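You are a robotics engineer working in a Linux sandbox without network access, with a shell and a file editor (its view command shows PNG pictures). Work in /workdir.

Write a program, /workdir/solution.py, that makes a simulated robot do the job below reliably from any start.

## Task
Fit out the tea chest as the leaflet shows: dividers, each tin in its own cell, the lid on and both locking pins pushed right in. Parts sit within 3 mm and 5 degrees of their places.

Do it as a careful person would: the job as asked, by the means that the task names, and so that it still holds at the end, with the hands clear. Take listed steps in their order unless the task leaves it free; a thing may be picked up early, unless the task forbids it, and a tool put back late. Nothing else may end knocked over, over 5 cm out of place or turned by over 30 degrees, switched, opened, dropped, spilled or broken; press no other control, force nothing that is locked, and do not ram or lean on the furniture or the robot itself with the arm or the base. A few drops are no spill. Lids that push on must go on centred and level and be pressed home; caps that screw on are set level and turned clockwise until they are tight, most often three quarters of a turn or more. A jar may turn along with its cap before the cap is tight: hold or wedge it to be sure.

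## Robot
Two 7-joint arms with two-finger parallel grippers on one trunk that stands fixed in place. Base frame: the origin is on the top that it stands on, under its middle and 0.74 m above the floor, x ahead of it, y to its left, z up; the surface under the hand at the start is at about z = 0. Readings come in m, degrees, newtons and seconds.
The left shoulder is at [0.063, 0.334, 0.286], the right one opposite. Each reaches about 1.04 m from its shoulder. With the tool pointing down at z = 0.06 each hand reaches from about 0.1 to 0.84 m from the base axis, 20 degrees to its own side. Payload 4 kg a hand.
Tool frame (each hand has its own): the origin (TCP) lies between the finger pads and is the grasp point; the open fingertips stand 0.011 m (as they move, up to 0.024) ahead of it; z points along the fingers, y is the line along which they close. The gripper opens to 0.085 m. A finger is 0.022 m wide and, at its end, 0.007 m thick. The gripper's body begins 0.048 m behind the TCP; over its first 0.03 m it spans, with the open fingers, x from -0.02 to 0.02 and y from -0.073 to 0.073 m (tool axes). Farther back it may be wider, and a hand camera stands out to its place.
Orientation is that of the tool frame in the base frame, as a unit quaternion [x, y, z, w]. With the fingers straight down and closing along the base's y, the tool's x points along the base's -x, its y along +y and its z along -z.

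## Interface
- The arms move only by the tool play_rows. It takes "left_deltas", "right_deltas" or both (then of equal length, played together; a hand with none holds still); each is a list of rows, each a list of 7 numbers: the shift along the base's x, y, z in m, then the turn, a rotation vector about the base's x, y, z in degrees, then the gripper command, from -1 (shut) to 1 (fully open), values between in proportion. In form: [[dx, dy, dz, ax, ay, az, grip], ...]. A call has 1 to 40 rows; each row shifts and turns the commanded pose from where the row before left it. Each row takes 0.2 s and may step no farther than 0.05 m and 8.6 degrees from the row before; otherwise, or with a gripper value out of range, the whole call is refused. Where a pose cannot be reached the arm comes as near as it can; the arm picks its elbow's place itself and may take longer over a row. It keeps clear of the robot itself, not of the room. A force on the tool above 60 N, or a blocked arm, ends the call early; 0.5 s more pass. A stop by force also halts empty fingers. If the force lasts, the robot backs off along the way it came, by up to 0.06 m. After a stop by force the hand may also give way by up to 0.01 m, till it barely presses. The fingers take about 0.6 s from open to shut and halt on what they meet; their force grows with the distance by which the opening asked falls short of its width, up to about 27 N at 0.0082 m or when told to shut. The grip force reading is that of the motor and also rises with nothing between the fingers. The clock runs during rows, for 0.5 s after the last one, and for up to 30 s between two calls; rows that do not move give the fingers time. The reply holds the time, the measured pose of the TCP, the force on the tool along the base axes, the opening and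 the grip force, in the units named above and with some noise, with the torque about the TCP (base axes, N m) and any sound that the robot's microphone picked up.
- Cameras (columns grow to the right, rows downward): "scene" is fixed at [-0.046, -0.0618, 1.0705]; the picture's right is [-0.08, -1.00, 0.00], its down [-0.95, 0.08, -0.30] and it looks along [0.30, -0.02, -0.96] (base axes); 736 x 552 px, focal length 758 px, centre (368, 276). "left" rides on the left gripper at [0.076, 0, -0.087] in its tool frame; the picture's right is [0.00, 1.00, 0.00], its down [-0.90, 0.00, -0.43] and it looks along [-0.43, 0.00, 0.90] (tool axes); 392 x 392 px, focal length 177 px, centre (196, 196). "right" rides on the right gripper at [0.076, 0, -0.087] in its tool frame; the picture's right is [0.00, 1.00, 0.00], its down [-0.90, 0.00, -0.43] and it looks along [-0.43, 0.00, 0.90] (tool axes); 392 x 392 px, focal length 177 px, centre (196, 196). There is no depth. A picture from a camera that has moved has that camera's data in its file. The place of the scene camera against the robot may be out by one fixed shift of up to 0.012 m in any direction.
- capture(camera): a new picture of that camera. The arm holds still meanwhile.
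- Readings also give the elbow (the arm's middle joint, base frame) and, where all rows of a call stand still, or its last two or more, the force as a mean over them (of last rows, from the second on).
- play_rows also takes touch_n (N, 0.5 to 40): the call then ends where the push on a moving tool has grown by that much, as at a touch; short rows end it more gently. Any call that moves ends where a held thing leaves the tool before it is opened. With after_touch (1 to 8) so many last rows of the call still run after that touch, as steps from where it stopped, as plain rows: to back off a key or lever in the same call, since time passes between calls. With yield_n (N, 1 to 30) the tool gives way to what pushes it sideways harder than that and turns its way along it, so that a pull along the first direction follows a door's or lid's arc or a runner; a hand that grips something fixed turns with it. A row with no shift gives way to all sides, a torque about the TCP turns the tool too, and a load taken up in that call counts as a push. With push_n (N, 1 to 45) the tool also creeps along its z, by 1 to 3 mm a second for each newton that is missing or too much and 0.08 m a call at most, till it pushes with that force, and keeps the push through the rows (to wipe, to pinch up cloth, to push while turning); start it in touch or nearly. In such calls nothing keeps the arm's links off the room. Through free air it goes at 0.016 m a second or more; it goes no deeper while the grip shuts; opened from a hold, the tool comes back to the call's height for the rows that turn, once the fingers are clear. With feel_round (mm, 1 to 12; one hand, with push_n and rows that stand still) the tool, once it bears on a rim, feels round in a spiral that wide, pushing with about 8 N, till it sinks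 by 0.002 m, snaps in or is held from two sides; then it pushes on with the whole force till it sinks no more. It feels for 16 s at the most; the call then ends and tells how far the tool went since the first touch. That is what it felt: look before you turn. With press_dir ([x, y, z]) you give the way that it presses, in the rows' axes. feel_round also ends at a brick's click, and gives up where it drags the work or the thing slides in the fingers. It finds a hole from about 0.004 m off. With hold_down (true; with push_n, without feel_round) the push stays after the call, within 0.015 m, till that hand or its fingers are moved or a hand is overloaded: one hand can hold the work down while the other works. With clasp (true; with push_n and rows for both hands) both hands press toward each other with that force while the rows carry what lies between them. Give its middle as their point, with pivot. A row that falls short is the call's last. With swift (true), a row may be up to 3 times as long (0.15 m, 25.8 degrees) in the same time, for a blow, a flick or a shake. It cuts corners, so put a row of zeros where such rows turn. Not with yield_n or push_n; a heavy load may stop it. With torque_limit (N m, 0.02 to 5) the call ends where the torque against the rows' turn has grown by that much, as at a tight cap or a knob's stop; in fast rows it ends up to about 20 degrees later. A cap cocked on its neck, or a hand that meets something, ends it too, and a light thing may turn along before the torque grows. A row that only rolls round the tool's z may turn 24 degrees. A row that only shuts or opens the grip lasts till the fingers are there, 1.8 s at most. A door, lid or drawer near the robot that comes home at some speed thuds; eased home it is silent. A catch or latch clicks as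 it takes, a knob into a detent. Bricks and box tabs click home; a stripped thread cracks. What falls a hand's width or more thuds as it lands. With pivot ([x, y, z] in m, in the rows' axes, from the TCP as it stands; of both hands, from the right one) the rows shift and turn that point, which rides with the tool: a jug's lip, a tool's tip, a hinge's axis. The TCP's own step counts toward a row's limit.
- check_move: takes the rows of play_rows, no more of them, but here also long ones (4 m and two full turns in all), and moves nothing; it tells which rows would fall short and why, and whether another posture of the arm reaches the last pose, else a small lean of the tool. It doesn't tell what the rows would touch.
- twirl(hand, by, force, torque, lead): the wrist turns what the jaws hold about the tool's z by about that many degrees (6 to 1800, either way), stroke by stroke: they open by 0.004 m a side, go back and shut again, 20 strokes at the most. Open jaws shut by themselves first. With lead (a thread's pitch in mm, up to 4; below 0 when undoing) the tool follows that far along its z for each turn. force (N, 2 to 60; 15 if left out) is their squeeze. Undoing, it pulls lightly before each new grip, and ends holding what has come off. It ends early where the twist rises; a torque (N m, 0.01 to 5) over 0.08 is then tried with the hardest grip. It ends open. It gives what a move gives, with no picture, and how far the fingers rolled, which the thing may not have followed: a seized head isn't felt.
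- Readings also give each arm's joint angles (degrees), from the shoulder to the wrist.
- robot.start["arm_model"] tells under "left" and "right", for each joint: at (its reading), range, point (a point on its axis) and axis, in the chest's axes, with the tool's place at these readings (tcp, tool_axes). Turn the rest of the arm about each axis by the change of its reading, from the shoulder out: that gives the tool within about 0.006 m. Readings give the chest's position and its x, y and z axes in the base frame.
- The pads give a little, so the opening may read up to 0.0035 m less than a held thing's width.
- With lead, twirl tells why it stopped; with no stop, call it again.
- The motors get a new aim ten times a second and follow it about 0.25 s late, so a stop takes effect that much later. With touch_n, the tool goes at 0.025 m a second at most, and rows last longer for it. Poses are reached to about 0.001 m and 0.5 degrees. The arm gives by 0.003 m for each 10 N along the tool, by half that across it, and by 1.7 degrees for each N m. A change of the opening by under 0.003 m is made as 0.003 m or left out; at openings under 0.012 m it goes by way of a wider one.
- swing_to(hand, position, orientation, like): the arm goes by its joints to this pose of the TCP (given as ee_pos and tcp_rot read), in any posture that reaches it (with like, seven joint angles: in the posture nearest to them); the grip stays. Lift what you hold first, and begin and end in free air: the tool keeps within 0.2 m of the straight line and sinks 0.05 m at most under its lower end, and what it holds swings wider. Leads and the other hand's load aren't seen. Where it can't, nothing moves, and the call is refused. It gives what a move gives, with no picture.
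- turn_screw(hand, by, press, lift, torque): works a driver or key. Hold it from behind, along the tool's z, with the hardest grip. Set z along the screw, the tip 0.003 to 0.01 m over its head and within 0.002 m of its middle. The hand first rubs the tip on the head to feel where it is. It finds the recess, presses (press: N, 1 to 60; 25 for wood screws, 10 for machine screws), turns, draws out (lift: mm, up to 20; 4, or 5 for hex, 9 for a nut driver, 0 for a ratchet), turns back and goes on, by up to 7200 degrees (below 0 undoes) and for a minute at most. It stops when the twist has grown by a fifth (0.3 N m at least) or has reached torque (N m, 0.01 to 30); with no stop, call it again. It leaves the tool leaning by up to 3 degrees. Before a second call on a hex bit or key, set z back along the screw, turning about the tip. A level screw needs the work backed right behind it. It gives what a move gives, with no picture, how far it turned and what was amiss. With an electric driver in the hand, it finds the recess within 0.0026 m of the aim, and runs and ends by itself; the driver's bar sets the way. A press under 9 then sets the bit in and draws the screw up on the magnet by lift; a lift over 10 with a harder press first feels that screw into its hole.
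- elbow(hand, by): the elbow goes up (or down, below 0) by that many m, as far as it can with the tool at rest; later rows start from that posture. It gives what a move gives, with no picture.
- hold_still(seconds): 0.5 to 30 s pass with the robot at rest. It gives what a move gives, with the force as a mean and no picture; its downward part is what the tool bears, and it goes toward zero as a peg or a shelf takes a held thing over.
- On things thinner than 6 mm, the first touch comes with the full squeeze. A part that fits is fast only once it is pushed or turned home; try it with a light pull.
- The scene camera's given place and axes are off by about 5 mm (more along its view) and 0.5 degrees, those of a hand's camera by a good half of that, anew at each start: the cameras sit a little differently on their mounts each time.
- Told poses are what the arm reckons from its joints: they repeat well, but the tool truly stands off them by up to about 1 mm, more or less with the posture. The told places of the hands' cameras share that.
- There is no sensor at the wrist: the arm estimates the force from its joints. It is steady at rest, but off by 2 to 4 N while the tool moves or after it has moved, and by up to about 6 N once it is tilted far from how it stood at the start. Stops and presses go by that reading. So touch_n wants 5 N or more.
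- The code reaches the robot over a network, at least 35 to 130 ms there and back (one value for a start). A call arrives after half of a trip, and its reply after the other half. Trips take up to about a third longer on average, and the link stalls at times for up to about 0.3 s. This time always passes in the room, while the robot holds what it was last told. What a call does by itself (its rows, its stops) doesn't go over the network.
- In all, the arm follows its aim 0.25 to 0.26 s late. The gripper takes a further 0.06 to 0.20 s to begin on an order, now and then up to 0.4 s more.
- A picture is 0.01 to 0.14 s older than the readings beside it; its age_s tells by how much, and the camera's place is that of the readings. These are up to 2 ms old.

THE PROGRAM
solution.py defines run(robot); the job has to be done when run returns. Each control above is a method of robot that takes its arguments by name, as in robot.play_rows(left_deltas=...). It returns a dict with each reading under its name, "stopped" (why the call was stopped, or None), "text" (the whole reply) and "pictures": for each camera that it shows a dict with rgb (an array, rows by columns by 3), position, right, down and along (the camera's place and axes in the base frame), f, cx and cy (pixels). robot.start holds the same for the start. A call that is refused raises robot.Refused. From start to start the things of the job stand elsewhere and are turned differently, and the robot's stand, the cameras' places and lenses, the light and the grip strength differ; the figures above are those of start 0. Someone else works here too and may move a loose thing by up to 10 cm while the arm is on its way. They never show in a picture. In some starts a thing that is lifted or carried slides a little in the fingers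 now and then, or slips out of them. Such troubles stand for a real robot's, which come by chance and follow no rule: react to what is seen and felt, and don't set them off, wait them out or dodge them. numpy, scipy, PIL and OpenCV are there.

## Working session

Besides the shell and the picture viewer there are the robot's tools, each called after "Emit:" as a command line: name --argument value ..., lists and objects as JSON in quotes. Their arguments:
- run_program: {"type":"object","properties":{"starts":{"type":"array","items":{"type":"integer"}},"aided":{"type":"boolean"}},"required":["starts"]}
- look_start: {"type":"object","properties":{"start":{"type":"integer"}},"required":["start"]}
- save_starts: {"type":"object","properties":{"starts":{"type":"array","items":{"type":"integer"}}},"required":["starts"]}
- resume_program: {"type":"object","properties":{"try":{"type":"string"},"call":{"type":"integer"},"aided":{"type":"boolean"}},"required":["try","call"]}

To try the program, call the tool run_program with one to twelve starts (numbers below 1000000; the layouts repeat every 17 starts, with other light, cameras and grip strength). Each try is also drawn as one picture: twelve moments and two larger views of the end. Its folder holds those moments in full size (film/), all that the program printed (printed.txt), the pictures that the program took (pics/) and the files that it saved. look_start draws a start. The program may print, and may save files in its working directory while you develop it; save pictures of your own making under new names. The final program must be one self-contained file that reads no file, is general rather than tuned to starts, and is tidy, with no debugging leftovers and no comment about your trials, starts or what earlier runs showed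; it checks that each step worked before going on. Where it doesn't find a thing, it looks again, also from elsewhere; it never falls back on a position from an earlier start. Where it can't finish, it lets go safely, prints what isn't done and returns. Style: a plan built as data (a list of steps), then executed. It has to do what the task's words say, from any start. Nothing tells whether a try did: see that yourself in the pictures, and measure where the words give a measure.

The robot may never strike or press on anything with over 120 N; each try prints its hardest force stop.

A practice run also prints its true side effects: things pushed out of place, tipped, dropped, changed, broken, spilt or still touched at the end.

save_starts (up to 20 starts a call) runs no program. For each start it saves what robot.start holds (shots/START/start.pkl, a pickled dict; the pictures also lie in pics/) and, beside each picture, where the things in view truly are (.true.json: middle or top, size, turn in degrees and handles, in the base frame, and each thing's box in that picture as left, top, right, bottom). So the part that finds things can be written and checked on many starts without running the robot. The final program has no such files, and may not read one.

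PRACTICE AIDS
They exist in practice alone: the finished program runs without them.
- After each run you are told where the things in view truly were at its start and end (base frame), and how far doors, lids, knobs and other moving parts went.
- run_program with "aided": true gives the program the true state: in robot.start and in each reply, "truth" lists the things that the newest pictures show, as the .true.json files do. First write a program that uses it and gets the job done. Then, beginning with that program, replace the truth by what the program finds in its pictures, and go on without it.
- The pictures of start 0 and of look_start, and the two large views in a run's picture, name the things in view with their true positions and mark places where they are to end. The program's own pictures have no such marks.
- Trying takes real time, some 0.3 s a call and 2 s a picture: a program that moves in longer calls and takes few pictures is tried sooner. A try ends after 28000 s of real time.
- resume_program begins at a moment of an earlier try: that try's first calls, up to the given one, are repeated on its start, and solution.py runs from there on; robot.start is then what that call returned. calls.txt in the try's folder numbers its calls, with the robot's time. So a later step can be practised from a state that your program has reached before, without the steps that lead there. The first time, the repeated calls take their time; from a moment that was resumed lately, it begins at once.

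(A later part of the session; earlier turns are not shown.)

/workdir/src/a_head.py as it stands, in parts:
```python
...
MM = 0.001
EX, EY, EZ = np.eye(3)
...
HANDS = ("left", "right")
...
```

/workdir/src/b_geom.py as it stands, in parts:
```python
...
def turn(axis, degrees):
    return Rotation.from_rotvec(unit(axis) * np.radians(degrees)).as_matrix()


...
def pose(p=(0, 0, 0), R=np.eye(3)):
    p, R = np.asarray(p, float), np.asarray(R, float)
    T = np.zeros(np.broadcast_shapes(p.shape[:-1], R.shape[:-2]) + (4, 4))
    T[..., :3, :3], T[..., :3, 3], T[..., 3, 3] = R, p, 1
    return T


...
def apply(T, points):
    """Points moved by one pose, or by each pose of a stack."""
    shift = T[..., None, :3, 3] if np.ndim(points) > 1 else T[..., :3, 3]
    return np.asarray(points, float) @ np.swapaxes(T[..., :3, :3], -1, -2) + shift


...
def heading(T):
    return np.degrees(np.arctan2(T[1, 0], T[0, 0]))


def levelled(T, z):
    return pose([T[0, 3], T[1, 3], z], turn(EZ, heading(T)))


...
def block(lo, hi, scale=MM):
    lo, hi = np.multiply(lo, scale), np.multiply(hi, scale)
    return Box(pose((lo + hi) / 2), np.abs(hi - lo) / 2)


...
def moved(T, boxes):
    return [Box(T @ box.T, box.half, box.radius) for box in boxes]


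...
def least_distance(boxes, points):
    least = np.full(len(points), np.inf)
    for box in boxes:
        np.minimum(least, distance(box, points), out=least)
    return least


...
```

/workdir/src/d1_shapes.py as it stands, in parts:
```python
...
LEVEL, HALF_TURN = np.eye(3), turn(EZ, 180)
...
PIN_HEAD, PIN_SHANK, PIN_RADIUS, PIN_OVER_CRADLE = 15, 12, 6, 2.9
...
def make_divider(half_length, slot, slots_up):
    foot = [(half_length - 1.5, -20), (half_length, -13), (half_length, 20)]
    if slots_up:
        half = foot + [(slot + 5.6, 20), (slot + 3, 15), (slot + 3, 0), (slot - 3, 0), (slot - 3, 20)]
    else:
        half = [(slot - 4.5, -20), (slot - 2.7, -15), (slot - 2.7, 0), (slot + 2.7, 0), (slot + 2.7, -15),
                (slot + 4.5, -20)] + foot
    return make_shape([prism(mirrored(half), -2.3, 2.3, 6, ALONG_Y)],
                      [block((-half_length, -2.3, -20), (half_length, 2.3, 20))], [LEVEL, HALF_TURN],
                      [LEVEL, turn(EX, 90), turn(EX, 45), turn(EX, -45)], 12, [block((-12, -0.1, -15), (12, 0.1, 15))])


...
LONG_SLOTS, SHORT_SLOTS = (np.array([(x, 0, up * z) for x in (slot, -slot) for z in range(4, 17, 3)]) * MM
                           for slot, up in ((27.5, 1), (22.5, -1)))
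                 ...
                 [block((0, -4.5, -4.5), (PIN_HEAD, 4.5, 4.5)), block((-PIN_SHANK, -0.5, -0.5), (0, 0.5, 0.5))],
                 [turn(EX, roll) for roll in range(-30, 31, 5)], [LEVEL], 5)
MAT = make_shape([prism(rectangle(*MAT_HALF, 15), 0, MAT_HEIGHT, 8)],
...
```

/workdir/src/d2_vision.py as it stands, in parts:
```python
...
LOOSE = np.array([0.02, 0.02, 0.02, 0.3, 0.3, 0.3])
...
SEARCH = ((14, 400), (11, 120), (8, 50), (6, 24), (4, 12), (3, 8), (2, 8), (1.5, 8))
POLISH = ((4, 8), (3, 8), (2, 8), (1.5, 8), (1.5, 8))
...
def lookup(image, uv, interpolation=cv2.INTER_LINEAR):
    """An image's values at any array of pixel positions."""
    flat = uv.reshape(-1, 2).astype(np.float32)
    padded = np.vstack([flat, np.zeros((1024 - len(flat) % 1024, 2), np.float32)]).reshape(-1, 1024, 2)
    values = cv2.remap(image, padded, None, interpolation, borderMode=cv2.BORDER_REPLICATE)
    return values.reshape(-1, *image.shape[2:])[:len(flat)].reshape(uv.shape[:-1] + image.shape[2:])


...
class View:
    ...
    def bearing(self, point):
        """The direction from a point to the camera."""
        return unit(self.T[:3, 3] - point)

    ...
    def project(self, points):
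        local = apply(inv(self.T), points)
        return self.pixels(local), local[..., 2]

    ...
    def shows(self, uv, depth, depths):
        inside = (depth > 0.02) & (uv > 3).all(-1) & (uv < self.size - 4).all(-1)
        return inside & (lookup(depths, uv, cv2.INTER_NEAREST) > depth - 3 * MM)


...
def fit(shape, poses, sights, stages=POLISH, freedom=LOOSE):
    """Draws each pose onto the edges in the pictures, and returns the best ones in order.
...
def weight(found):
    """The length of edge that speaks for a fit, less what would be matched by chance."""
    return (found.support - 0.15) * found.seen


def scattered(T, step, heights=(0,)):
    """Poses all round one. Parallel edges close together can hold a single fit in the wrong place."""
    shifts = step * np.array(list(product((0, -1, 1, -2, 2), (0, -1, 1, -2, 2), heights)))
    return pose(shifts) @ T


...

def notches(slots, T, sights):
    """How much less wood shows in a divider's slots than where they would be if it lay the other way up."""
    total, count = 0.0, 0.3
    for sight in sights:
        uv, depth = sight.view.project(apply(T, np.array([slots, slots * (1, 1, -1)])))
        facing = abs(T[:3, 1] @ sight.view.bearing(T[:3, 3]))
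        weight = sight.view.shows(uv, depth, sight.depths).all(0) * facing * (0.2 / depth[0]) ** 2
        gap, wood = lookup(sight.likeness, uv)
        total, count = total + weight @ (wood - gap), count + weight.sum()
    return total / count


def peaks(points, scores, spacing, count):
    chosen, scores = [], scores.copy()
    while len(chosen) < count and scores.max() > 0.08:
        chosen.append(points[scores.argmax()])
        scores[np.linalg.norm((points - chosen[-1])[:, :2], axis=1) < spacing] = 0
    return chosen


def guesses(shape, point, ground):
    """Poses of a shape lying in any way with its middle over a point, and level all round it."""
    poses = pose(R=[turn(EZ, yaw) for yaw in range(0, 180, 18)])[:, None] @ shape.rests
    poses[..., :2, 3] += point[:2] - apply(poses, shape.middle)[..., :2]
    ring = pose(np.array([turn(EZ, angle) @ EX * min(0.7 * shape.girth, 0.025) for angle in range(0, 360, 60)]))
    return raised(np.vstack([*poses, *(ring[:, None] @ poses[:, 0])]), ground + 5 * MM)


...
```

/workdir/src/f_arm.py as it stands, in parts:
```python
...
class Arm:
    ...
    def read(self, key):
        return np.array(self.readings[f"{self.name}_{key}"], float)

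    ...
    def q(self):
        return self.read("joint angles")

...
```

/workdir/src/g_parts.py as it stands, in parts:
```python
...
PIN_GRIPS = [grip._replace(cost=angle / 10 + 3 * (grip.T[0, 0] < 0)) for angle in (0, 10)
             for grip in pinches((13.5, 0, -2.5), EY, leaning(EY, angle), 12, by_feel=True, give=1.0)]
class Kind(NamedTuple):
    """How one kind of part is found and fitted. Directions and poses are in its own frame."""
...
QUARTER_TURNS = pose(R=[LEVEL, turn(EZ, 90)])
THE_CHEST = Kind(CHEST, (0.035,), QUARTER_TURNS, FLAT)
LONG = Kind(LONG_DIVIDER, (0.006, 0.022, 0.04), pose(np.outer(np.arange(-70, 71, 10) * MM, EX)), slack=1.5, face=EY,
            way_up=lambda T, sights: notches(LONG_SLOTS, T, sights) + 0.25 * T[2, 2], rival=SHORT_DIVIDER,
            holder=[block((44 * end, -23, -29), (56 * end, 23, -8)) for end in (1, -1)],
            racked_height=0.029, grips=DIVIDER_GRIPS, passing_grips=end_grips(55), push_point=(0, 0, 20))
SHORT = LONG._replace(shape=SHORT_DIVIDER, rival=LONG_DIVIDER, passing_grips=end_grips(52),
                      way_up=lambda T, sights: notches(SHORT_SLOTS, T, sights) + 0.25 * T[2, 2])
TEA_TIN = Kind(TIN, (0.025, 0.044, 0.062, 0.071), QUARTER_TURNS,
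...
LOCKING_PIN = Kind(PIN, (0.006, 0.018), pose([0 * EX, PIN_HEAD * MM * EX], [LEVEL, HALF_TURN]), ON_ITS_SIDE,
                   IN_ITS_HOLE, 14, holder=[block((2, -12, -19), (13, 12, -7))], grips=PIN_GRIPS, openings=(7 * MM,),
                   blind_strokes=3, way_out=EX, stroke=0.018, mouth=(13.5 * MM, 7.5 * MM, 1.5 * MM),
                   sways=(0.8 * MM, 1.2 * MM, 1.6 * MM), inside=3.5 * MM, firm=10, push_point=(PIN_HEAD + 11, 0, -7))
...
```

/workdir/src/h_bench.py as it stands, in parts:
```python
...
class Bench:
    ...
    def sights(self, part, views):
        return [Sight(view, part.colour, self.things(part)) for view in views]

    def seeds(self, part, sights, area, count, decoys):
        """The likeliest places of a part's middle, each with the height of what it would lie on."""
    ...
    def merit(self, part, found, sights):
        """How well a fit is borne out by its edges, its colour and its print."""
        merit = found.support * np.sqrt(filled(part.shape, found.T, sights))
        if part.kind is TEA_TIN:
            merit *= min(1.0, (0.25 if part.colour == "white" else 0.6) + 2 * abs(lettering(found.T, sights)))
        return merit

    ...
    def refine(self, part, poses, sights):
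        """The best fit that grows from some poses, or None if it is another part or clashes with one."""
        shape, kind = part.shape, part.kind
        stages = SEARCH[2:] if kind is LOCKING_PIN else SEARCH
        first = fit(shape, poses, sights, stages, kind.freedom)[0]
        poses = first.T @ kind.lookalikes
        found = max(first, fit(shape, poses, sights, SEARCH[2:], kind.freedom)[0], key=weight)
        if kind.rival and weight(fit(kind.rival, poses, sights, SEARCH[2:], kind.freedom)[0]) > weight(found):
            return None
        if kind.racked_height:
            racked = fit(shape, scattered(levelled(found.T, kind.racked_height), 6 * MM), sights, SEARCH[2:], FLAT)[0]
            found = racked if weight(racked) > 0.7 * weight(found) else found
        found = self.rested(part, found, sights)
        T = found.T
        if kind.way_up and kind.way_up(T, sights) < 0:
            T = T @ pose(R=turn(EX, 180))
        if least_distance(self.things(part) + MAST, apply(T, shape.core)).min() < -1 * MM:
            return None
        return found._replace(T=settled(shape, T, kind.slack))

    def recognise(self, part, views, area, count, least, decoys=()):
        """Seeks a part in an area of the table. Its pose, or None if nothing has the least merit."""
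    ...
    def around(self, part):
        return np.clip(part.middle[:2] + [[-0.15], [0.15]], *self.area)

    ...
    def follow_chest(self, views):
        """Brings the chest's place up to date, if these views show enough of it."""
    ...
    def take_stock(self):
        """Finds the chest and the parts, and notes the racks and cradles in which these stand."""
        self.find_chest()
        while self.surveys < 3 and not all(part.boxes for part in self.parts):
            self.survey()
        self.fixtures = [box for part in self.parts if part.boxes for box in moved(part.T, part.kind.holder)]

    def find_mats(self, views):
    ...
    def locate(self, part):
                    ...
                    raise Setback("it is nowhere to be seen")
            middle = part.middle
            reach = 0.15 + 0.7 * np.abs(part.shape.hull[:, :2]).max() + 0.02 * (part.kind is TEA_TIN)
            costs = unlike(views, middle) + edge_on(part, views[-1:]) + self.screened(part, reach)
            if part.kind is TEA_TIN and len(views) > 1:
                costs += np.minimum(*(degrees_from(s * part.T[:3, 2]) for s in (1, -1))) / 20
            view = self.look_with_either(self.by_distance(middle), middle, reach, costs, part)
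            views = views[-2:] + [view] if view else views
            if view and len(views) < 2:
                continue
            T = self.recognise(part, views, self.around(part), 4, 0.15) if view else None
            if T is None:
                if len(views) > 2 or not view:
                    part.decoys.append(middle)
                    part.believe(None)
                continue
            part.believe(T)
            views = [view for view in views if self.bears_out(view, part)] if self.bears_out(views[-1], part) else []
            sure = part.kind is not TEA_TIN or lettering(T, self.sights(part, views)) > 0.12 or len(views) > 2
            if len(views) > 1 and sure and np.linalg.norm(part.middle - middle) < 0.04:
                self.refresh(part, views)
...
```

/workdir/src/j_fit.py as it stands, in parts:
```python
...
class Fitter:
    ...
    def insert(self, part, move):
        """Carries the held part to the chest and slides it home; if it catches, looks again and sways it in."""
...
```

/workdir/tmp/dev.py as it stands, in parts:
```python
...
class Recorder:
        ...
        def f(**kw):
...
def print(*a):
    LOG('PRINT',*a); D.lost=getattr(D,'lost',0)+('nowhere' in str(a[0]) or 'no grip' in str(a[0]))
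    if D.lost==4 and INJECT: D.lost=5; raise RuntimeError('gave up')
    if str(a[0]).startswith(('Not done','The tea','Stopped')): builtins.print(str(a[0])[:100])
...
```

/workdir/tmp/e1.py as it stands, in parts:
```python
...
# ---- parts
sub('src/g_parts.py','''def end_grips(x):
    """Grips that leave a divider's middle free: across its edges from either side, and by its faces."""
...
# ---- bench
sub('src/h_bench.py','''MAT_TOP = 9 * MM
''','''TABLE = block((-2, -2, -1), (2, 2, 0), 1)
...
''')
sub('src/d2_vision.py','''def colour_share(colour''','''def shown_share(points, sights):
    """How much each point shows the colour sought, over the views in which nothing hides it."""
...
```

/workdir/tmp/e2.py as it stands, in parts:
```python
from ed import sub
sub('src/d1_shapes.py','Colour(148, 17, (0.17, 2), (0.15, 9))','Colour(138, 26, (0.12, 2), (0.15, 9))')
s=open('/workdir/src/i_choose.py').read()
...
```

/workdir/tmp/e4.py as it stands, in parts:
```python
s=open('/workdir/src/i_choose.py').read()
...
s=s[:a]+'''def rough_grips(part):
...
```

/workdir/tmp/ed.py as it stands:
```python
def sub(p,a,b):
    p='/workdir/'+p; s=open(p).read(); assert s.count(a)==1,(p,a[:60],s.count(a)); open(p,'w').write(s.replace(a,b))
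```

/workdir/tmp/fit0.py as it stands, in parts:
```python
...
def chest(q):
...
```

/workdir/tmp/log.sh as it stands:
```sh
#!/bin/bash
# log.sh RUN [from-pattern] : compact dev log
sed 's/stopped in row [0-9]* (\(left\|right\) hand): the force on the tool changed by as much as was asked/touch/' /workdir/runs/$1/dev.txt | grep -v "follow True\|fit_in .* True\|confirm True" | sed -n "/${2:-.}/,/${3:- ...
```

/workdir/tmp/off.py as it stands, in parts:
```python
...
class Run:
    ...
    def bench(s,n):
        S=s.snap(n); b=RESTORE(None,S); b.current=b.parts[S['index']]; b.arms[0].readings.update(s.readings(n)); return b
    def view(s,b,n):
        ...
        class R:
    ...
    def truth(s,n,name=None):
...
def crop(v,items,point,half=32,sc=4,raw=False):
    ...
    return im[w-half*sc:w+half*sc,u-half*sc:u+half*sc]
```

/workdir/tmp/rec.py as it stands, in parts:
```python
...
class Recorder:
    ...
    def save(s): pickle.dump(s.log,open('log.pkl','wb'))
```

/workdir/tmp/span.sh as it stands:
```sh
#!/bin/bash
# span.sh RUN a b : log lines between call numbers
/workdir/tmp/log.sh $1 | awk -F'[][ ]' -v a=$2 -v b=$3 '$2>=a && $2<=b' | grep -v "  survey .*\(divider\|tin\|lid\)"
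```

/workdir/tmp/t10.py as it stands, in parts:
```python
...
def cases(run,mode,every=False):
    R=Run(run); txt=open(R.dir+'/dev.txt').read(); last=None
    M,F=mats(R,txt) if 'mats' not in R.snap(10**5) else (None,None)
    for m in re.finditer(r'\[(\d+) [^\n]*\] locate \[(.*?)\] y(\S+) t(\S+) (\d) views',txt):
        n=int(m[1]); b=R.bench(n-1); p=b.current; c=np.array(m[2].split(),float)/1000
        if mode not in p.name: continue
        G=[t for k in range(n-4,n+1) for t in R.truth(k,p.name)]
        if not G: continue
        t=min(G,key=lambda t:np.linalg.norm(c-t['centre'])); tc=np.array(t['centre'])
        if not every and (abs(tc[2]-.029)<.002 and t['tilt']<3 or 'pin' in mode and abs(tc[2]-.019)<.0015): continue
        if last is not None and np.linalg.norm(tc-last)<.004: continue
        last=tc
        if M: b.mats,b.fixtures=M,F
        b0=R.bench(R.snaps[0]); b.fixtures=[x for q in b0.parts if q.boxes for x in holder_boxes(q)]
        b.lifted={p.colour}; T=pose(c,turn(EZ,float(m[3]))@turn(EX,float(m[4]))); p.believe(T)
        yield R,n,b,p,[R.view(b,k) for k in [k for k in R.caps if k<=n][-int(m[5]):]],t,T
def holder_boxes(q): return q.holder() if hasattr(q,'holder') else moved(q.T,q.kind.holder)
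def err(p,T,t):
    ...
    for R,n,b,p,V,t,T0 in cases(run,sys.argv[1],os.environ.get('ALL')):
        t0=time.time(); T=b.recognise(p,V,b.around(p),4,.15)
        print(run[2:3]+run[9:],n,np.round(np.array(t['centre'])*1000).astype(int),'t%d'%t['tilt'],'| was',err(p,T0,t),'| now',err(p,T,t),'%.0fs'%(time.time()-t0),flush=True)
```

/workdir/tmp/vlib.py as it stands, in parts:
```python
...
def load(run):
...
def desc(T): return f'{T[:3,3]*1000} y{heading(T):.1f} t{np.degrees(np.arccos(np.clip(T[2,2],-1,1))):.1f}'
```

```bash
cd /workdir/tmp && cat > q1.py <<'EOF'
from t10 import *
ims=[]
for run,ns in (('017_start27',(318,331)),('017_start25',(102,))):
  for R,n,b,p,V,t,T0 in cases(run,'divider'):
    if n not in ns: continue
    T=b.recognise(p,V,b.around(p),4,.15); S=b.sights(p,V)
    G=pose(t['centre'],turn(EZ,t['yaw'])@turn(EX,t['tilt']))
    g=fit(p.shape,G,S,POLISH)[0]; f=fit(p.shape,T,S,POLISH)[0]
    print(n,len(V),'truth',weight(g),g.support,g.seen,b.merit(p,g,S),'found',weight(f),f.support,f.seen,b.merit(p,f,S),'notches',notches(LONG_SLOTS if p.kind is LONG else SHORT_SLOTS,G,S))
    for v in V[-2:]: ims.append(crop(v,[(p.shape,T)],np.array(t['centre']),half=90,sc=2))
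Image.fromarray(np.vstack([np.hstack(ims[0::2]),np.hstack(ims[1::2])])).save('a.png')
EOF
python3 q1.py
```

```text
318 3 truth 169.37359473179893 0.3200615497560384 995.954670381245 0.30818451368607513 found 174.1793396427326 0.3487230418586881 876.4929220769048 0.30572515267541417 notches 0.7571196916515988
331 2 truth 242.1448503617535 0.44090936911403594 832.3721270965086 0.41787938481448833 found 145.05372110398858 0.31153314067185284 897.9811851653311 0.2888030825722174 notches 0.5949406027274452
102 3 truth 344.93025204859316 0.40129614273182485 1372.6046420724076 0.3536105425239669 found 308.4748974319168 0.38325260202659917 1322.4928457464307 0.3338306942320806 notches -0.36574239387616425
```

View /workdir/tmp/a.png

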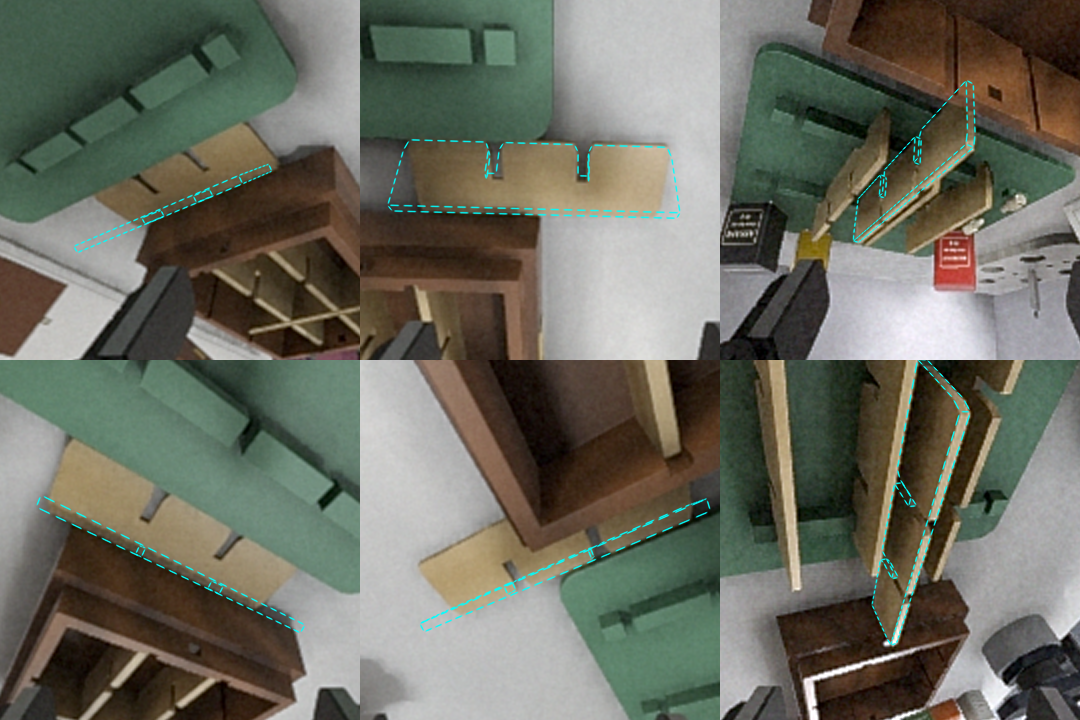

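```bash
cd /workdir/tmp && W=190 ./span.sh 017_start25 60 262 | cut -c1-175 | head -70
```

```text
[69 160s c26]   survey left pin [ 351.3 -340.3   20.4] y-92.4 t0.0
[69 160s c26]   survey right pin [ 353.1 -285.9   21. ] y89.6 t0.0
[69 160s c26]   flat ['[253.6 209.2 -10.5] y0.2', '[ 256.3 -358.7  -10.5] y178.2']
[69 160s c26] ===== back long divider
[73 191s c28] locate [ 162.9 -311.6   30.3] y88.2 t0.0 2 views merit 0.26 | truth d=[-0.1 -0.6  1.3] y-92.0 t0
[73 191s c30] choose left cost 1.7 tilts 30/15 w5 open23 drop0 home=False [300.   0. 180.] y90.0 t15.0 HANDOVER
[84 222s c31] grasped gap 4.4 held-nominal [-0.4  0.   0.3] | truth d=[-0.4 -0.6  1.2] y-91.0 t1
[87 227s c31] INJECTED DROP [ 237.3 -215.7  152.7] y88.6 t4.1
[89 230s c31] RECOVER Slipped('it slipped out of the fingers')
[91 232s c31] PRINT back long divider: it slipped out of the fingers
[102 255s c33] locate [ 234.7 -262.7   42.7] y88.0 t180.0 3 views merit 0.33 | truth d=[-1.3  0.3  1.7] y-92.0 t0
[102 255s c34] choose left cost 2.6 tilts 30/75 w5 open23 drop0 home=False [360.   0. 220.] y90.0 t75.0 HANDOVER
[113 282s c34] grasped gap 4.4 held-nominal [-0.2  0.   0.2] | truth d=[-0.5 -0.   2.1] y-92.0 t0
[121 297s c35]   inspect 2 views d(tool) [-1.9 -0.4  2.1] [ 0.   0.  -0.1] sup 0.38 | truth d=[-0.4 -0.3  0.3] y-90.0 t105
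[128 309s c36] grasped gap 4.4 held-nominal [0.3 0.  0.2] | truth d=[-1.  -0.4  0.3] y-91.0 t105
[145 342s c37]   inspect 2 views d(tool) [0.3 0.1 2.1] [-0.  -0.1  0. ] sup 0.49 | truth d=[-1.  -0.5 -2. ] y-90.0 t180
[147 347s c38]   stroke True sway 0.0 part-goal [ 0.7  0.5 -1.8] F [-0.5  0.7  2.1] gap 4.4
[154 360s c38]   shortfall 0.7 [-0.1 -0.5 -0. ] [ 0.   0.  -0.1] | truth d=[-1.9 -1.3  0. ] y-90.0 t180
[154 360s c38] ===== front long divider
[158 365s c40] locate [ 207.8 -313.6   29.1] y88.0 t0.0 2 views merit 0.32 | truth d=[-0.2 -1.6  0.1] y-92.0 t0
[158 365s c40] choose left cost 1.5 tilts 0/0 w5 open23 drop0 home=True [210.1 -75.3  30. ] y90.1 t0.0 
[170 388s c41] grasped gap 4.4 held-nominal [-0.3  0.  -0.4] | truth d=[ 0.  -1.5  0.7] y-92.0 t1
[172 391s c41] INJECTED DROP [ 208.  -313.5  125. ] y88.1 t0.1
[173 392s c41]    SOUND ['heard: thud']
[174 394s c41] RECOVER Slipped('it slipped out of the fingers')
[176 397s c41] PRINT front long divider: it slipped out of the fingers
[184 413s c43] locate [ 207.3 -312.4   30.6] y87.9 t0.0 2 views merit 0.34 | truth d=[-0.7 -0.4  1.6] y-92.0 t0
[184 413s c43] choose left cost 1.7 tilts 15/15 w5 open23 drop0 home=True [210.1 -75.3  30. ] y90.1 t0.0 
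[195 435s c44] grasped gap 4.4 held-nominal [0.4 0.  0.1] | truth d=[-0.4 -0.5  1.9] y-92.0 t1
[198 441s c44]    stop: stopped (left hand): the held thing left the tool [213.3 -99.  154.9] F [1.4, -1.2, -0.9] touch None
[198 441s c44] RECOVER Slipped('it slipped out of the fingers')
[200 444s c44] PRINT front long divider: it slipped out of the fingers
[200 444s c45] REFUSED swing_to it found no way there; nothing moved
[208 464s c46] locate [ 193.6 -112.8   39.8] y86.9 t105.6 2 views merit 0.51 | truth d=[-0.4 -2.8 -3.2] y-93.0 t91
[208 464s c47] choose right cost 3.1 tilts 26/45 w40 open58 drop0 home=False [360.   0. 220.] y0.0 t45.0 HANDOVER
[219 486s c48] grasped gap 40.0 held-nominal [-0.1 -1.4  0. ] | truth d=[-0.9 -0.6  0.6] y-94.0 t91
[228 501s c48]   inspect 2 views d(tool) [ 0.8 -0.5  0.4] [-0.1 -0.1  0.2] sup 0.54 | truth d=[-0.4 -0.5  0.3] y180.0 t45
[236 512s c49] grasped gap 4.8 held-nominal [0.5 0.  0.1] | truth d=[-0.4  0.6  0. ] y180.0 t45
[242 525s c50]   chest moved [1.  0.6] 0.1 1 views
[251 538s c50]   inspect 2 views d(tool) [ 0.8  0.2 -0.4] [ 0.   0.6 -0. ] sup 0.45 | truth d=[ 0.1 -0.7  0.5] y91.0 t1
[253 543s c50]    stop: touch [211.6 -74.   58. ] F [0.5, 0.8, 0.7] touch 7
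[254 544s c50]   stroke True sway 0.0 part-goal [ 0.3 -0.6  0.5] F [0.4 2.1 9.2] gap 4.4
[261 554s c51]   shortfall -0.9 [ 0.3 -0.5  0. ] [0.  0.  0.2] 
[261 554s c51] ===== left short divider
```

```bash
cd /workdir && python3 - <<'EOF'
import sys; sys.path.insert(0,'/workdir/tmp')
from ed import sub
sub('src/g_parts.py','''THE_CHEST = Kind(''','''# A divider may be mistaken for one that is slid along it, swung about one of its long edges, or the other way up.
SLID_OR_SWUNG = np.vstack([pose(np.outer(np.arange(-70, 71, 10) * MM, EX))]
                          + [[pose(z * EZ, turn(EX, angle)) @ pose(-z * EZ) for angle in range(20, 360, 20)]
                             for z in (0.02, -0.02)])
SLID_OR_SWUNG = np.vstack([SLID_OR_SWUNG, SLID_OR_SWUNG @ pose(R=turn(EX, 180))])
THE_CHEST = Kind(''')
sub('src/g_parts.py','''pose(np.outer(np.arange(-70, 71, 10) * MM, EX)), slack=1.5''','''SLID_OR_SWUNG, slack=1.5''')
sub('tmp/t10.py','''        print(run[2:3]''','''        if T is not None and not os.environ.get('V') and np.linalg.norm(apply(T,np.array([.0015*p.name.endswith(' pin'),0,0]))-t['centre'])<.0028 and np.linalg.norm(T0[:3,3]-t['centre'])<.004 and (p.name.endswith(' pin') and abs((heading(T)-t['yaw']+180)%360-180)<7 or not p.name.endswith(' pin') and abs(np.degrees(np.arccos(np.clip(T[2,2],-1,1)))-t['tilt'])<6): print('.',end='',flush=True); continue
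        print(run[2:3]''')
EOF
cd tmp && (python3 t10.py divider 017_start{20,22,23,25} 015_start{0,3,5,7} > o1.txt 2>&1 & python3 t10.py divider 017_start{27,28,32,33} 015_start{9,10,13,14} > o2.txt 2>&1; wait; cat o1.txt o2.txt | sed 's/  */ /g')
```

```text
.................725 102 [ 236 -263 41] t0 | was d[-1.3 0.3 1.7] y-0 t180 | now d[-1.8 0.8 0. ] y-0 t180 1s
725 208 [ 194 -110 43] t91 | was d[-0.4 -2.8 -3.2] y-0 t106 | now d[-1.1 -0.5 0.5] y-0 t91 0s
.....725 1159 [240 -44 48] t4 | was d[-1.1 -0.7 1.1] y0 t4 | now d[-2.9 -0.7 1. ] y0 t5 0s
...725 1690 [ 311 -357 19] t115 | was d[-1.4 -0.4 2.6] y-0 t111 | now d[-1.4 -0.4 3.4] y-0 t107 0s
.......................727 300 [360 14 13] t54 | was d[ 1.2 -0.7 2.9] y0 t53 | now d[ 0.5 -1.1 4.1] y-1 t47 0s
727 318 [353 16 2] t90 | was d[ 0.4 -1.3 2.8] y-0 t97 | now d[ 0.6 0.2 24.1] y-1 t36 0s
727 331 [249 18 2] t90 | was d[ 0.7 -7.3 16.4] y0 t32 | now d[ 0.1 -7.3 16.5] y0 t32 1s
..............................59 666 [363 152 8] t94 | was d[-0.3 0. 0.6] y0 t94 | now None 1s
510 92 [356 113 55] t19 | was d[ 0.4 12.1 -0.7] y0 t90 | now d[-4.8 2. 15. ] y0 t52 1s
................
```

```bash
cd /workdir/tmp && cat > q2.py <<'EOF'
from t10 import *
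run=sys.argv[1]; ns=list(map(int,sys.argv[3:]))
for R,n,b,p,V,t,T0 in cases(run,sys.argv[2],True):
    if n not in ns: continue
    S=b.sights(p,V); sh,kind=p.shape,p.kind
    starts=[np.vstack([p.T[None], guesses(sh,p.middle,0.0)])]+[guesses(sh,s,s[3]) for s in b.seeds(p,S,b.around(p),4,())]
    print(n,t)
    for poses in starts:
        first=fit(sh,poses,S,SEARCH if kind is not LOCKING_PIN else SEARCH[2:],kind.freedom)[0]; sec=fit(sh,first.T@kind.lookalikes,S,SEARCH[2:],kind.freedom)[0]
        riv=fit(kind.rival,first.T@kind.lookalikes,S,SEARCH[2:],kind.freedom)[0] if kind.rival else sec
        f=b.refine(p,poses,S)
        print(' first',err(p,first.T,t),'%.0f'%weight(first),'second',err(p,sec.T,t),'%.0f'%weight(sec),'rival %.0f'%weight(riv),'->',f and (err(p,f.T,t),'%.0f m%.2f'%(weight(f),b.merit(p,f,S))))
EOF
python3 q2.py 017_start27 divider 318 331;python3 q2.py 017_start25 divider 102; python3 q2.py 015_start9 divider 666; python3 q2.py 015_start10 divider 92
```

```text
318 {'name': 'short divider', 'centre': [0.353, 0.016, 0.002], 'size': [0.134, 0.005, 0.04], 'yaw': 179.0, 'tilt': 90, 'foot_top_z': [0.0, 0.005]}
 first d[ 0.6  0.2 24.1] y-1 t36 168 second d[ 0.6  0.2 24.1] y-1 t36 155 rival 150 -> ('d[ 0.6  0.2 24.1] y-1 t36', '168 m0.30')
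 first d[-48.2   1.5  23.6] y-1 t35 78 second d[ 0.6  0.2 24.1] y-1 t36 166 rival 117 -> ('d[ 0.6  0.2 24.1] y-1 t36', '166 m0.30')
 first d[ 46.8 -15.4  19.2] y-0 t11 90 second d[  0.7 -14.4  20. ] y-1 t11 191 rival 150 -> ('d[  0.7 -14.4  20. ] y-1 t11', '191 m0.27')
 first d[ 0.6  0.2 24.1] y-1 t36 155 second d[ 0.6  0.2 24.1] y-1 t36 155 rival 151 -> ('d[ 0.6  0.2 24.1] y-1 t36', '155 m0.29')
 first d[-13.1   0.6  24. ] y-0 t36 130 second d[ 0.6  0.2 24.1] y-1 t36 168 rival 121 -> ('d[ 0.6  0.2 24.1] y-1 t36', '168 m0.30')
331 {'name': 'short divider', 'centre': [0.249, 0.018, 0.002], 'size': [0.134, 0.005, 0.04], 'yaw': 178.0, 'tilt': 90, 'foot_top_z': [0.0, 0.005]}
 first d[ 0.8 -0.6  0.4] y1 t91 226 second d[ 0.9 -0.6  0.5] y1 t92 241 rival 118 -> None
 first d[-44.5   0.7   0.5] y0 t92 91 second d[ 0.8 -0.6  0.4] y1 t92 228 rival 118 -> None
 first d[-44.5   0.7   0.5] y0 t92 92 second d[ 0.8 -0.6  0.4] y1 t92 228 rival 118 -> None
 first d[44.3 -8.8 16.6] y0 t33 54 second d[ 0.1 -7.3 16.2] y0 t32 143 rival 105 -> ('d[ 0.1 -7.3 16.5] y0 t32', '143 m0.29')
 first d[100.6  67.5  31.7] y-74 t19 16 second d[100.7  77.4  32.3] y-76 t18 33 rival 28 -> ('d[104.8  97.7  27. ] y-89 t0', '48 m0.24')
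102 {'name': 'long divider', 'centre': [0.236, -0.263, 0.041], 'size': [0.164, 0.005, 0.04], 'yaw': -92.0, 'tilt': 0, 'foot_top_z': [0.021, 0.061]}
 first d[-1.3  0.3  1.7] y0 t0 346 second d[-1.2  0.3  1.7] y0 t0 345 rival 192 -> ('d[-1.8  0.8  0. ] y-0 t180', '276 m0.30')
 first d[ 0.8 56.6  1.7] y-0 t0 138 second d[-1.2  0.3  1.7] y0 t0 344 rival 200 -> ('d[-1.8  0.8  0.1] y-0 t180', '279 m0.31')
 first d[ 0.5 57.6  0.7] y-1 t2 80 second d[-1.2  0.2  1.7] y0 t0 348 rival 206 -> ('d[-1.8  0.8  0.1] y-0 t180', '279 m0.30')
 first d[ 0.8 56.5  1.6] y-0 t0 138 second d[-1.2  0.3  1.7] y0 t0 344 rival 200 -> ('d[-1.8  0.8  0.1] y-0 t180', '279 m0.31')
 first d[-1.2  0.3  1.7] y0 t0 342 second d[-1.2  0.3  1.7] y0 t0 345 rival 192 -> ('d[-1.8  0.8  0.1] y-0 t180', '278 m0.30')
666 {'name': 'short divider', 'centre': [0.363, 0.152, 0.008], 'size': [0.134, 0.005, 0.04], 'yaw': -45.0, 'tilt': 94, 'foot_top_z': [0.0, 0.016]}
 first d[-0.3 -0.1  0. ] y0 t83 142 second d[-0.3 -0.  -1. ] y0 t95 206 rival 132 -> None
 first d[ 29.1 -29.5  -4.8] y-0 t87 20 second d[-0.3  0.1 -1.2] y0 t95 139 rival 86 -> None
 first d[-1.4  1.1  1. ] y0 t83 139 second d[-0.3  0.1 -1.2] y0 t95 149 rival 154 -> None
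 first d[-33.2  32.5   5.4] y0 t78 104 second d[-0.3  0.1 -1.3] y0 t95 130 rival 93 -> None
 first d[ 32.7 -33.1  -6.9] y0 t90 32 second d[-0.4  0.1 -1.9] y0 t95 97 rival 54 -> None
92 {'name': 'long divider', 'centre': [0.356, 0.113, 0.055], 'size': [0.164, 0.005, 0.04], 'yaw': -91.0, 'tilt': 19, 'foot_top_z': [0.009, 0.1]}
 first d[ 0.4 11.9 -0.7] y0 t90 101 second d[-4.7 10.4 12.2] y0 t52 104 rival 104 -> None
 first d[ -4.6 -55.5  21.9] y14 t1 -49 second d[-18.    3.8  15.5] y14 t174 24 rival 31 -> None
 first d[  0.2 -49.7  19.1] y1 t92 -13 second d[ 0.5 17.9 -2.6] y0 t90 107 rival 84 -> ('d[ 0.5 17.9 -2.6] y0 t90', '107 m0.23')
 first d[ 0.3 -0.2  3.4] y0 t91 101 second d[-4.8  2.  15. ] y0 t128 126 rival 94 -> ('d[-4.8  2.  15. ] y0 t52', '126 m0.26')
 first d[  0.9  57.5 -21.8] y-10 t12 -3 second d[  2.5 106.1 -35.5] y-1 t18 24 rival 56 -> None
```

```bash
cd /workdir/tmp && cat > q3.py <<'EOF'
from t10 import *
for run,ns in (('017_start27',(318,331)),('015_start9',(666,)),('015_start10',(92,))):
  for R,n,b,p,V,t,T0 in cases(run,'divider',True):
    if n not in ns: continue
    G=pose(t['centre'],turn(EZ,t['yaw'])@turn(EX,t['tilt']))
    print(n,[(q.name,round(least_distance(q.boxes,apply(G,p.shape.core)).min()*1000,1)) for q in [b.chest]+b.parts if q is not p and q.boxes and least_distance(q.boxes,apply(G,p.shape.core)).min()<.006])
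    c=b.chest.T; b.follow_chest(V); print('  chest',desc(c),'->',desc(b.chest.T))
    T=b.recognise(p,V,b.around(p),4,.15); print('  ',err(p,T,t))
EOF
python3 q3.py; ./span.sh 017_start27 283 400 | cut -c1-170 | head -50
```

```text
318 [('chest', np.float64(-0.7))]
  chest [335.25 123.97   0.  ] y0.3 t0.0 -> [331.07 130.25   0.  ] y-1.8 t0.0
   d[ 0.1 -1.4  0.3] y-0 t90
331 [('chest', np.float64(-2.1))]
  chest [335.25 123.97   0.  ] y0.3 t0.0 -> [331.79 130.33   0.  ] y-1.8 t0.0
   d[ 1.2 -1.   0.3] y-0 t90
666 [('front long divider', np.float64(-2.3))]
  chest [233.63  25.08   0.  ] y0.1 t0.0 -> [233.17  24.94   0.  ] y0.1 t0.0
   None
92 []
  chest [334.11 125.42   0.  ] y-0.0 t0.0 -> [333.82 124.96   0.  ] y-0.0 t0.0
   d[-4.8  2.  15. ] y0 t52
[285 624s c59] INJECTED DROP [391.5 -31.  129.7] y58.2 t0.2
[286 626s c59]    SOUND ['heard: thud']
[287 627s c59] RECOVER Slipped('it slipped out of the fingers')
[289 630s c59] PRINT right short divider: it slipped out of the fingers
[300 662s c61] locate [361.2  13.3  15.9] y0.1 t53.5 3 views merit 0.29 | truth d=[ 1.2 -0.7  2.9] y180.0 t54
[300 662s c63] choose right cost 5.7 tilts 0/0 w0 open0 drop0 home=False [241.2  12.6  15.9] y0.1 t53.5 
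[300 662s c63] DRAG [-120.    -0.7    0. ] at [  0.1 -21.5  15.9]
[306 680s c63]    stop: touch [361.1  12.6  41.3] F [-0.1, -3.0, 2.9] touch 6
[318 710s c66] locate [353.4  14.7   4.8] y-1.3 t97.1 3 views merit 0.32 | truth d=[ 0.4 -1.3  2.8] y179.0 t90
[318 710s c68] choose left cost 4.9 tilts 15/15 w0 open0 drop0 home=False [233.4  14.    4.8] y-1.3 t97.1 
[318 710s c68] DRAG [-120.    -0.7    0. ] at [  0.  -28.   -9.7]
[322 723s c69]    stop: touch [353.4   8.4  31. ] F [-1.4, -0.1, 1.1] touch 6
[331 743s c70] locate [249.7  10.7  18.4] y-1.7 t32.4 2 views merit 0.29 | truth d=[ 0.7 -7.3 16.4] y178.0 t90
[331 743s c72] choose right cost 6.4 tilts 0/0 w0 open0 drop0 home=False [220.1  15.7  18.4] y-1.7 t32.4 
[331 743s c72] DRAG [-29.6   5.    0. ] at [  0.1 -14.4  22.6]
[372 831s c80]   chest moved [-1.  5.] -2.2 10 views
[372 831s c97]   survey left pin [ 456.9 -123.1   21.2] y-90.6 t0.0
[372 831s c97]   survey right pin [459.1 -69.2  20.8] y89.0 t0.0
[372 831s c97]   flat ['[357.1 409.6 -10.5] y-0.2', '[ 362.4 -141.3  -10.5] y177.8']
[382 880s c99] locate [249.7  16.9   2.3] y178.4 t90.0 3 views merit 0.38 | truth d=[ 0.7 -1.1  0.3] y178.0 t90
[382 880s c100] choose right cost 1.5 tilts 0/45 w40 open58 drop0 home=False [360.   0. 220.] y180.0 t45.0 HANDOVER
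[394 910s c101]    stop: stopped in row 2 (right hand): the held thing left the tool [197.7  24.3  28.2] F [-1.5, -0.7, -0.1] touch None
[395 912s c101] RECOVER Setback('the fingers shut to 21.1 mm on it')
[398 916s c101] PRINT right short divider: the fingers shut to 21.1 mm on it
```

```bash
cd /workdir/tmp && cat > t11.py <<'EOF'
# way-up measures of dividers on logged locate and inspect views
from t10 import *
def notch2(slots,T,sights):
    total,count=0.0,0.3
    pts=np.array([slots,slots*(1,1,-1)])[:,None]+np.outer([0,-7.5*MM,7.5*MM],EX)[:,None]
    for sight in sights:
        uv,depth=sight.view.project(apply(T,pts))
        facing=abs(T[:3,1]@sight.view.bearing(T[:3,3]))
        w=sight.view.shows(uv,depth,sight.depths).all((0,1))*facing*(0.2/depth[0,0])**2
        gap,l,r=np.moveaxis(np.sqrt(lookup(sight.view.rgb,uv)+.05),1,0)
        c=np.minimum(np.linalg.norm(gap-l,axis=-1),np.linalg.norm(gap-r,axis=-1)); c=np.minimum(1,c/.25)
        total,count=total+w@(c[0]-c[1]),count+w.sum()
    return total/count
def measures(b,p,T,V,prior=LOOSE):
    S=b.sights(p,V); sl=LONG_SLOTS if p.kind is LONG else SHORT_SLOTS
    f=fit(p.shape,T,S,POLISH,prior)[0]; g=fit(p.shape,T@pose(R=turn(EX,180)),S,POLISH,prior)[0]
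    return notches(sl,f.T,S),notch2(sl,f.T,S),(weight(f)-weight(g))/max(weight(f),weight(g),1),weight(f)
out=[]
for run in sys.argv[2:]:
    for R,n,b,p,V,t,T0 in cases(run,'divider',True):
        if abs(t['tilt']-90)<25 or np.linalg.norm(T0[:3,3]-t['centre'])>.005 or 5<t['tilt']<175: continue
        out.append(('L',run,n,*measures(b,p,pose(T0[:3,3],turn(EZ,heading(T0))@turn(EX,t['tilt'])),V)))
    R=Run(run); txt=open(R.dir+'/dev.txt').read(); k=0
    for m in re.finditer(r'\[(\d+) [^\n]*\]   inspect 2 views.*truth d=\[(.*?)\] y(\S+) t(\d+)',txt):
        n=int(m[1]); b=R.bench(n); p=b.current
        if 'divider' not in p.name or 3<int(m[4])<177: continue
        k+=1
        if k>8: break
        V=[R.view(b,c) for c in [c for c in R.caps if c<=n][-2:]]; arm=b.arms[HANDS.index(V[0].hand)]
        G=[t for c in range(n-5,n+1) for t in R.truth(c,p.name)]; t=min(G,key=lambda t:np.linalg.norm(np.array(t['centre'])-V[0].tool[:3,3]))
        T=pose(np.array(t['centre'])+np.array(m[2].split(),float)/1000,turn(EZ,t['yaw'])@turn(EX,t['tilt']))
        out.append(('I',run,n,*measures(b,p,T,V)))
pickle.dump(out,open(sys.argv[1],'wb'))
EOF
(python3 t11.py w1.pkl 017_start{20,22,23,25} 015_start{0,3,5,7} > o1.txt 2>&1 & python3 t11.py w2.pkl 017_start{27,28,32,33} 015_start{10,13,14} > o2.txt 2>&1; wait; cat o1.txt o2.txt); python3 - <<'EOF'
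import pickle,numpy as np
np.set_printoptions(precision=2,suppress=True,linewidth=200)
o=pickle.load(open('/workdir/tmp/w1.pkl','rb'))+pickle.load(open('/workdir/tmp/w2.pkl','rb'))
for k in 'LI':
    a=np.array([x[3:] for x in o if x[0]==k]); print(k,len(a)); print(np.percentile(a,[0,5,25,50,100],axis=0))
    for x in sorted([x for x in o if x[0]==k],key=lambda x:min(x[3:6]))[:7]: print('  ',x[1:3],np.array(x[3:]))
EOF
```

```text
L 75
[[ -0.28   0.     0.01 166.88]
 [  0.     0.     0.11 229.06]
 [  0.22   0.42   0.16 266.78]
 [  0.4    0.6    0.19 297.21]
 [  0.95   0.92   0.31 744.2 ]]
   ('017_start25', 102) [ -0.28   0.32   0.1  344.39]
   ('017_start25', 73) [ -0.21   0.42   0.19 166.88]
   ('017_start20', 266) [  0.     0.     0.21 231.11]
   ('017_start25', 1159) [  0.1    0.     0.15 292.59]
   ('015_start0', 394) [  0.     0.     0.15 254.24]
   ('015_start3', 90) [  0.     0.     0.01 282.36]
   ('015_start5', 198) [  0.     0.     0.2  347.97]
I 43
[[  0.02   0.53   0.1  199.22]
 [  0.21   0.61   0.11 205.97]
 [  0.62   0.7    0.15 226.36]
 [  0.85   0.76   0.18 292.58]
 [  0.95   0.9    0.37 393.25]]
   ('017_start33', 172) [  0.02   0.79   0.17 272.55]
   ('015_start7', 134) [  0.75   0.65   0.1  274.68]
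   ('015_start14', 332) [  0.5    0.73   0.1  361.87]
   ('017_start27', 169) [  0.65   0.53   0.11 293.68]
   ('017_start28', 305) [  0.14   0.7    0.11 199.22]
   ('017_start32', 144) [  0.87   0.77   0.13 341.72]
   ('017_start25', 595) [  0.9    0.77   0.13 223.45]
```

```bash
cd /workdir && python3 - <<'EOF'
import sys; sys.path.insert(0,'/workdir/tmp')
from ed import sub
s=open('src/d2_vision.py').read()
a=s.index('def notches('); b=s.index('def peaks(')
s=s[:a]+'''def notches(slots, T, sights):
    """How much more a divider's slots stand out from the wood beside them than if it lay the other way up."""
    points = np.array([slots, slots * (1, 1, -1)]) + np.outer([0, -7.5 * MM, 7.5 * MM], EX)[:, None, None]
    total, count = 0.0, 0.3
    for sight in sights:
        uv, depth = sight.view.project(apply(T, points))
        facing = abs(T[:3, 1] @ sight.view.bearing(T[:3, 3]))
        weight = sight.view.shows(uv, depth, sight.depths).all((0, 1)) * facing * (0.2 / depth[0, 0]) ** 2
        colours = np.sqrt(lookup(sight.view.rgb, uv) + 0.05)
        this_way, other_way = np.minimum(1, 4 * np.linalg.norm(colours[1:] - colours[0], axis=-1).min(0))
        total, count = total + weight @ (this_way - other_way), count + weight.sum()
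    return total / count


'''+s[b:]
open('src/d2_vision.py','w').write(s)
sub('src/g_parts.py','notches(LONG_SLOTS, T, sights) + 0.25 * T[2, 2]','notches(LONG_SLOTS, T, sights) + 0.1')
sub('src/g_parts.py','notches(SHORT_SLOTS, T, sights) + 0.25 * T[2, 2]','notches(SHORT_SLOTS, T, sights) + 0.1')
sub('src/d1_shapes.py','''                      [LEVEL, turn(EX, 90), turn(EX, 45), turn(EX, -45)], 12, [block((-12, -0.1, -15), (12, 0.1, 15))])''',
'''                      [LEVEL, turn(EX, 90), turn(EX, 45), turn(EX, -45), turn(EY, 20), turn(EY, -20)], 12,
                      [block((-12, -0.1, -15), (12, 0.1, 15))])''')
sub('src/d1_shapes.py','''range(-30, 31, 5)], [LEVEL], 5)''','''range(-30, 31, 5)], [LEVEL, turn(EY, 90)], 5)''')
sub('src/g_parts.py','''IN_ITS_HOLE, 14, holder=[block((2, -12, -19), (13, 12, -7))], grips=PIN_GRIPS, openings=(7 * MM,),
                   blind_strokes=3,''','''IN_ITS_HOLE, 14, holder=[block((2, -12, -19), (13, 12, -PIN_RADIUS))], racked_height=0.019,
                   grips=PIN_GRIPS, openings=(7 * MM,), blind_strokes=3,''')
sub('src/h_bench.py','''        self.fixtures = [box for part in self.parts if part.boxes for box in moved(part.T, part.kind.holder)]''',
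'''        self.fixtures = [box for part in self.parts if part.boxes
                         for box in moved(levelled(part.T, part.kind.racked_height), part.kind.holder)]''')
sub('src/h_bench.py','''scattered(levelled(found.T, kind.racked_height), 6 * MM)''','''scattered(levelled(found.T, kind.racked_height), shape.girth / 2)''')
sub('src/h_bench.py','''            if view and len(views) < 2:
                continue
''','''            if view and len(views) < 2:
                continue
            if view and np.linalg.norm(middle - self.chest.middle) < 0.16:
                self.follow_chest(views)
''')
sub('tmp/t10.py',"return q.holder() if hasattr(q,'holder') else moved(q.T,q.kind.holder)","return moved(levelled(q.T,q.kind.racked_height),q.kind.holder)")
sub('tmp/t10.py',"        t0=time.time(); T=b.recognise","        if np.linalg.norm(p.middle-b.chest.middle)<.16: b.follow_chest(V)\n        t0=time.time(); T=b.recognise")
sub('tmp/t10.py',"        b.lifted={p.colour}; T=pose","        if p.name.endswith(' pin') and b.lid.carrier is None: continue\n        b.lifted={p.colour}; T=pose")
EOF
cd tmp && (ALL=1 python3 t10.py " pin" 017_start{20,22,23,25} 015_start{0,3,5,7} 014_start{1,2,4,7} > o1.txt 2>&1 & ALL=1 python3 t10.py " pin" 017_start{27,28,32,33} 015_start{9,10,13,14} 014_start{8,9,12,14} > o2.txt 2>&1; wait; cat o1.txt o2.txt | sed 's/  */ /g')
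```

```text
...720 731 [336 -42 14] t90 | was d[-3.5 0.7 -3. ] y66 t0 | now d[-2.1 0.3 -0.5] y-50 t90 0s
720 785 [ 460 -397 19] t0 | was d[0. 1.2 0.3] y-1 t0 | now None 0s
720 894 [334 -42 14] t90 | was d[-3.1 1.5 -9.5] y53 t0 | now d[-0.5 0.2 -0.5] y-105 t90 0s
..723 944 [438 268 6] t71 | was d[ 0.2 -3.1 -0.2] y-176 t0 | now d[ 0.4 -2.8 -0.2] y-177 t0 0s
...............53 796 [ 460 -397 19] t0 | was d[0.5 0.1 0.1] y0 t0 | now None 0s
.55 793 [440 -66 19] t0 | was d[-0.6 0.5 0.3] y0 t0 | now None 0s
55 823 [335 271 14] t90 | was d[-5.6 -7.9 -9.5] y97 t0 | now d[-0.9 -1.6 -0.5] y-62 t90 0s
55 854 [171 4 14] t90 | was d[ 8.5 4. -9.5] y-63 t0 | now d[-0.2 -1. -0.5] y177 t90 0s
.55 1466 [384 180 89] t1 | was d[ 215.6 -246.2 -72.6] y-89 t0 | now d[ 217.5 -253.1 -68.4] y-6 t0 0s
.......41 583 [ 426 -230 19] t0 | was d[170.3 32.3 -14.5] y-52 t0 | now None 0s
.........727 908 [475 66 6] t179 | was d[ 1.8 -3.1 -1.5] y2 t0 | now d[ 1.6 -1.6 -0.2] y2 t0 0s
......728 768 [480 -37 6] t29 | was d[-0.7 0.5 3.2] y-4 t0 | now d[-0.7 0.5 3.1] y-4 t0 1s
...728 892 [334 -92 6] t180 | was d[-0.9 -0.4 2.7] y-1 t0 | now d[-0.9 -0.4 2.7] y-1 t0 0s
..733 884 [334 -62 6] t0 | was d[-3.5 3.7 5.5] y-84 t0 | now d[-3.6 3.7 5.5] y-83 t0 0s
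...510 793 [ 457 -125 19] t0 | was d[ 0.4 -0.1 0.1] y-1 t0 | now None 0s
510 956 [394 158 89] t0 | was d[ 14.9 -141.1 -84.5] y79 t0 | now d[-2.5 1.6 -1.6] y-0 t0 0s
...513 504 [ 440 -164 19] t25 | was d[-0.3 0.8 1. ] y-1 t0 | now None 0s
513 650 [334 119 48] t31 | was d[-180.8 128.3 -43.5] y-155 t0 | now d[-175.8 117.5 -43.5] y23 t0 0s
.514 494 [ 459 -392 19] t0 | was d[0. 0.2 0.8] y1 t0 | now None 0s
514 1128 [ 343 -132 48] t7 | was d[275.4 174.6 -43.2] y-101 t0 | now d[281.4 176.4 -42.1] y-100 t0 0s
........
```

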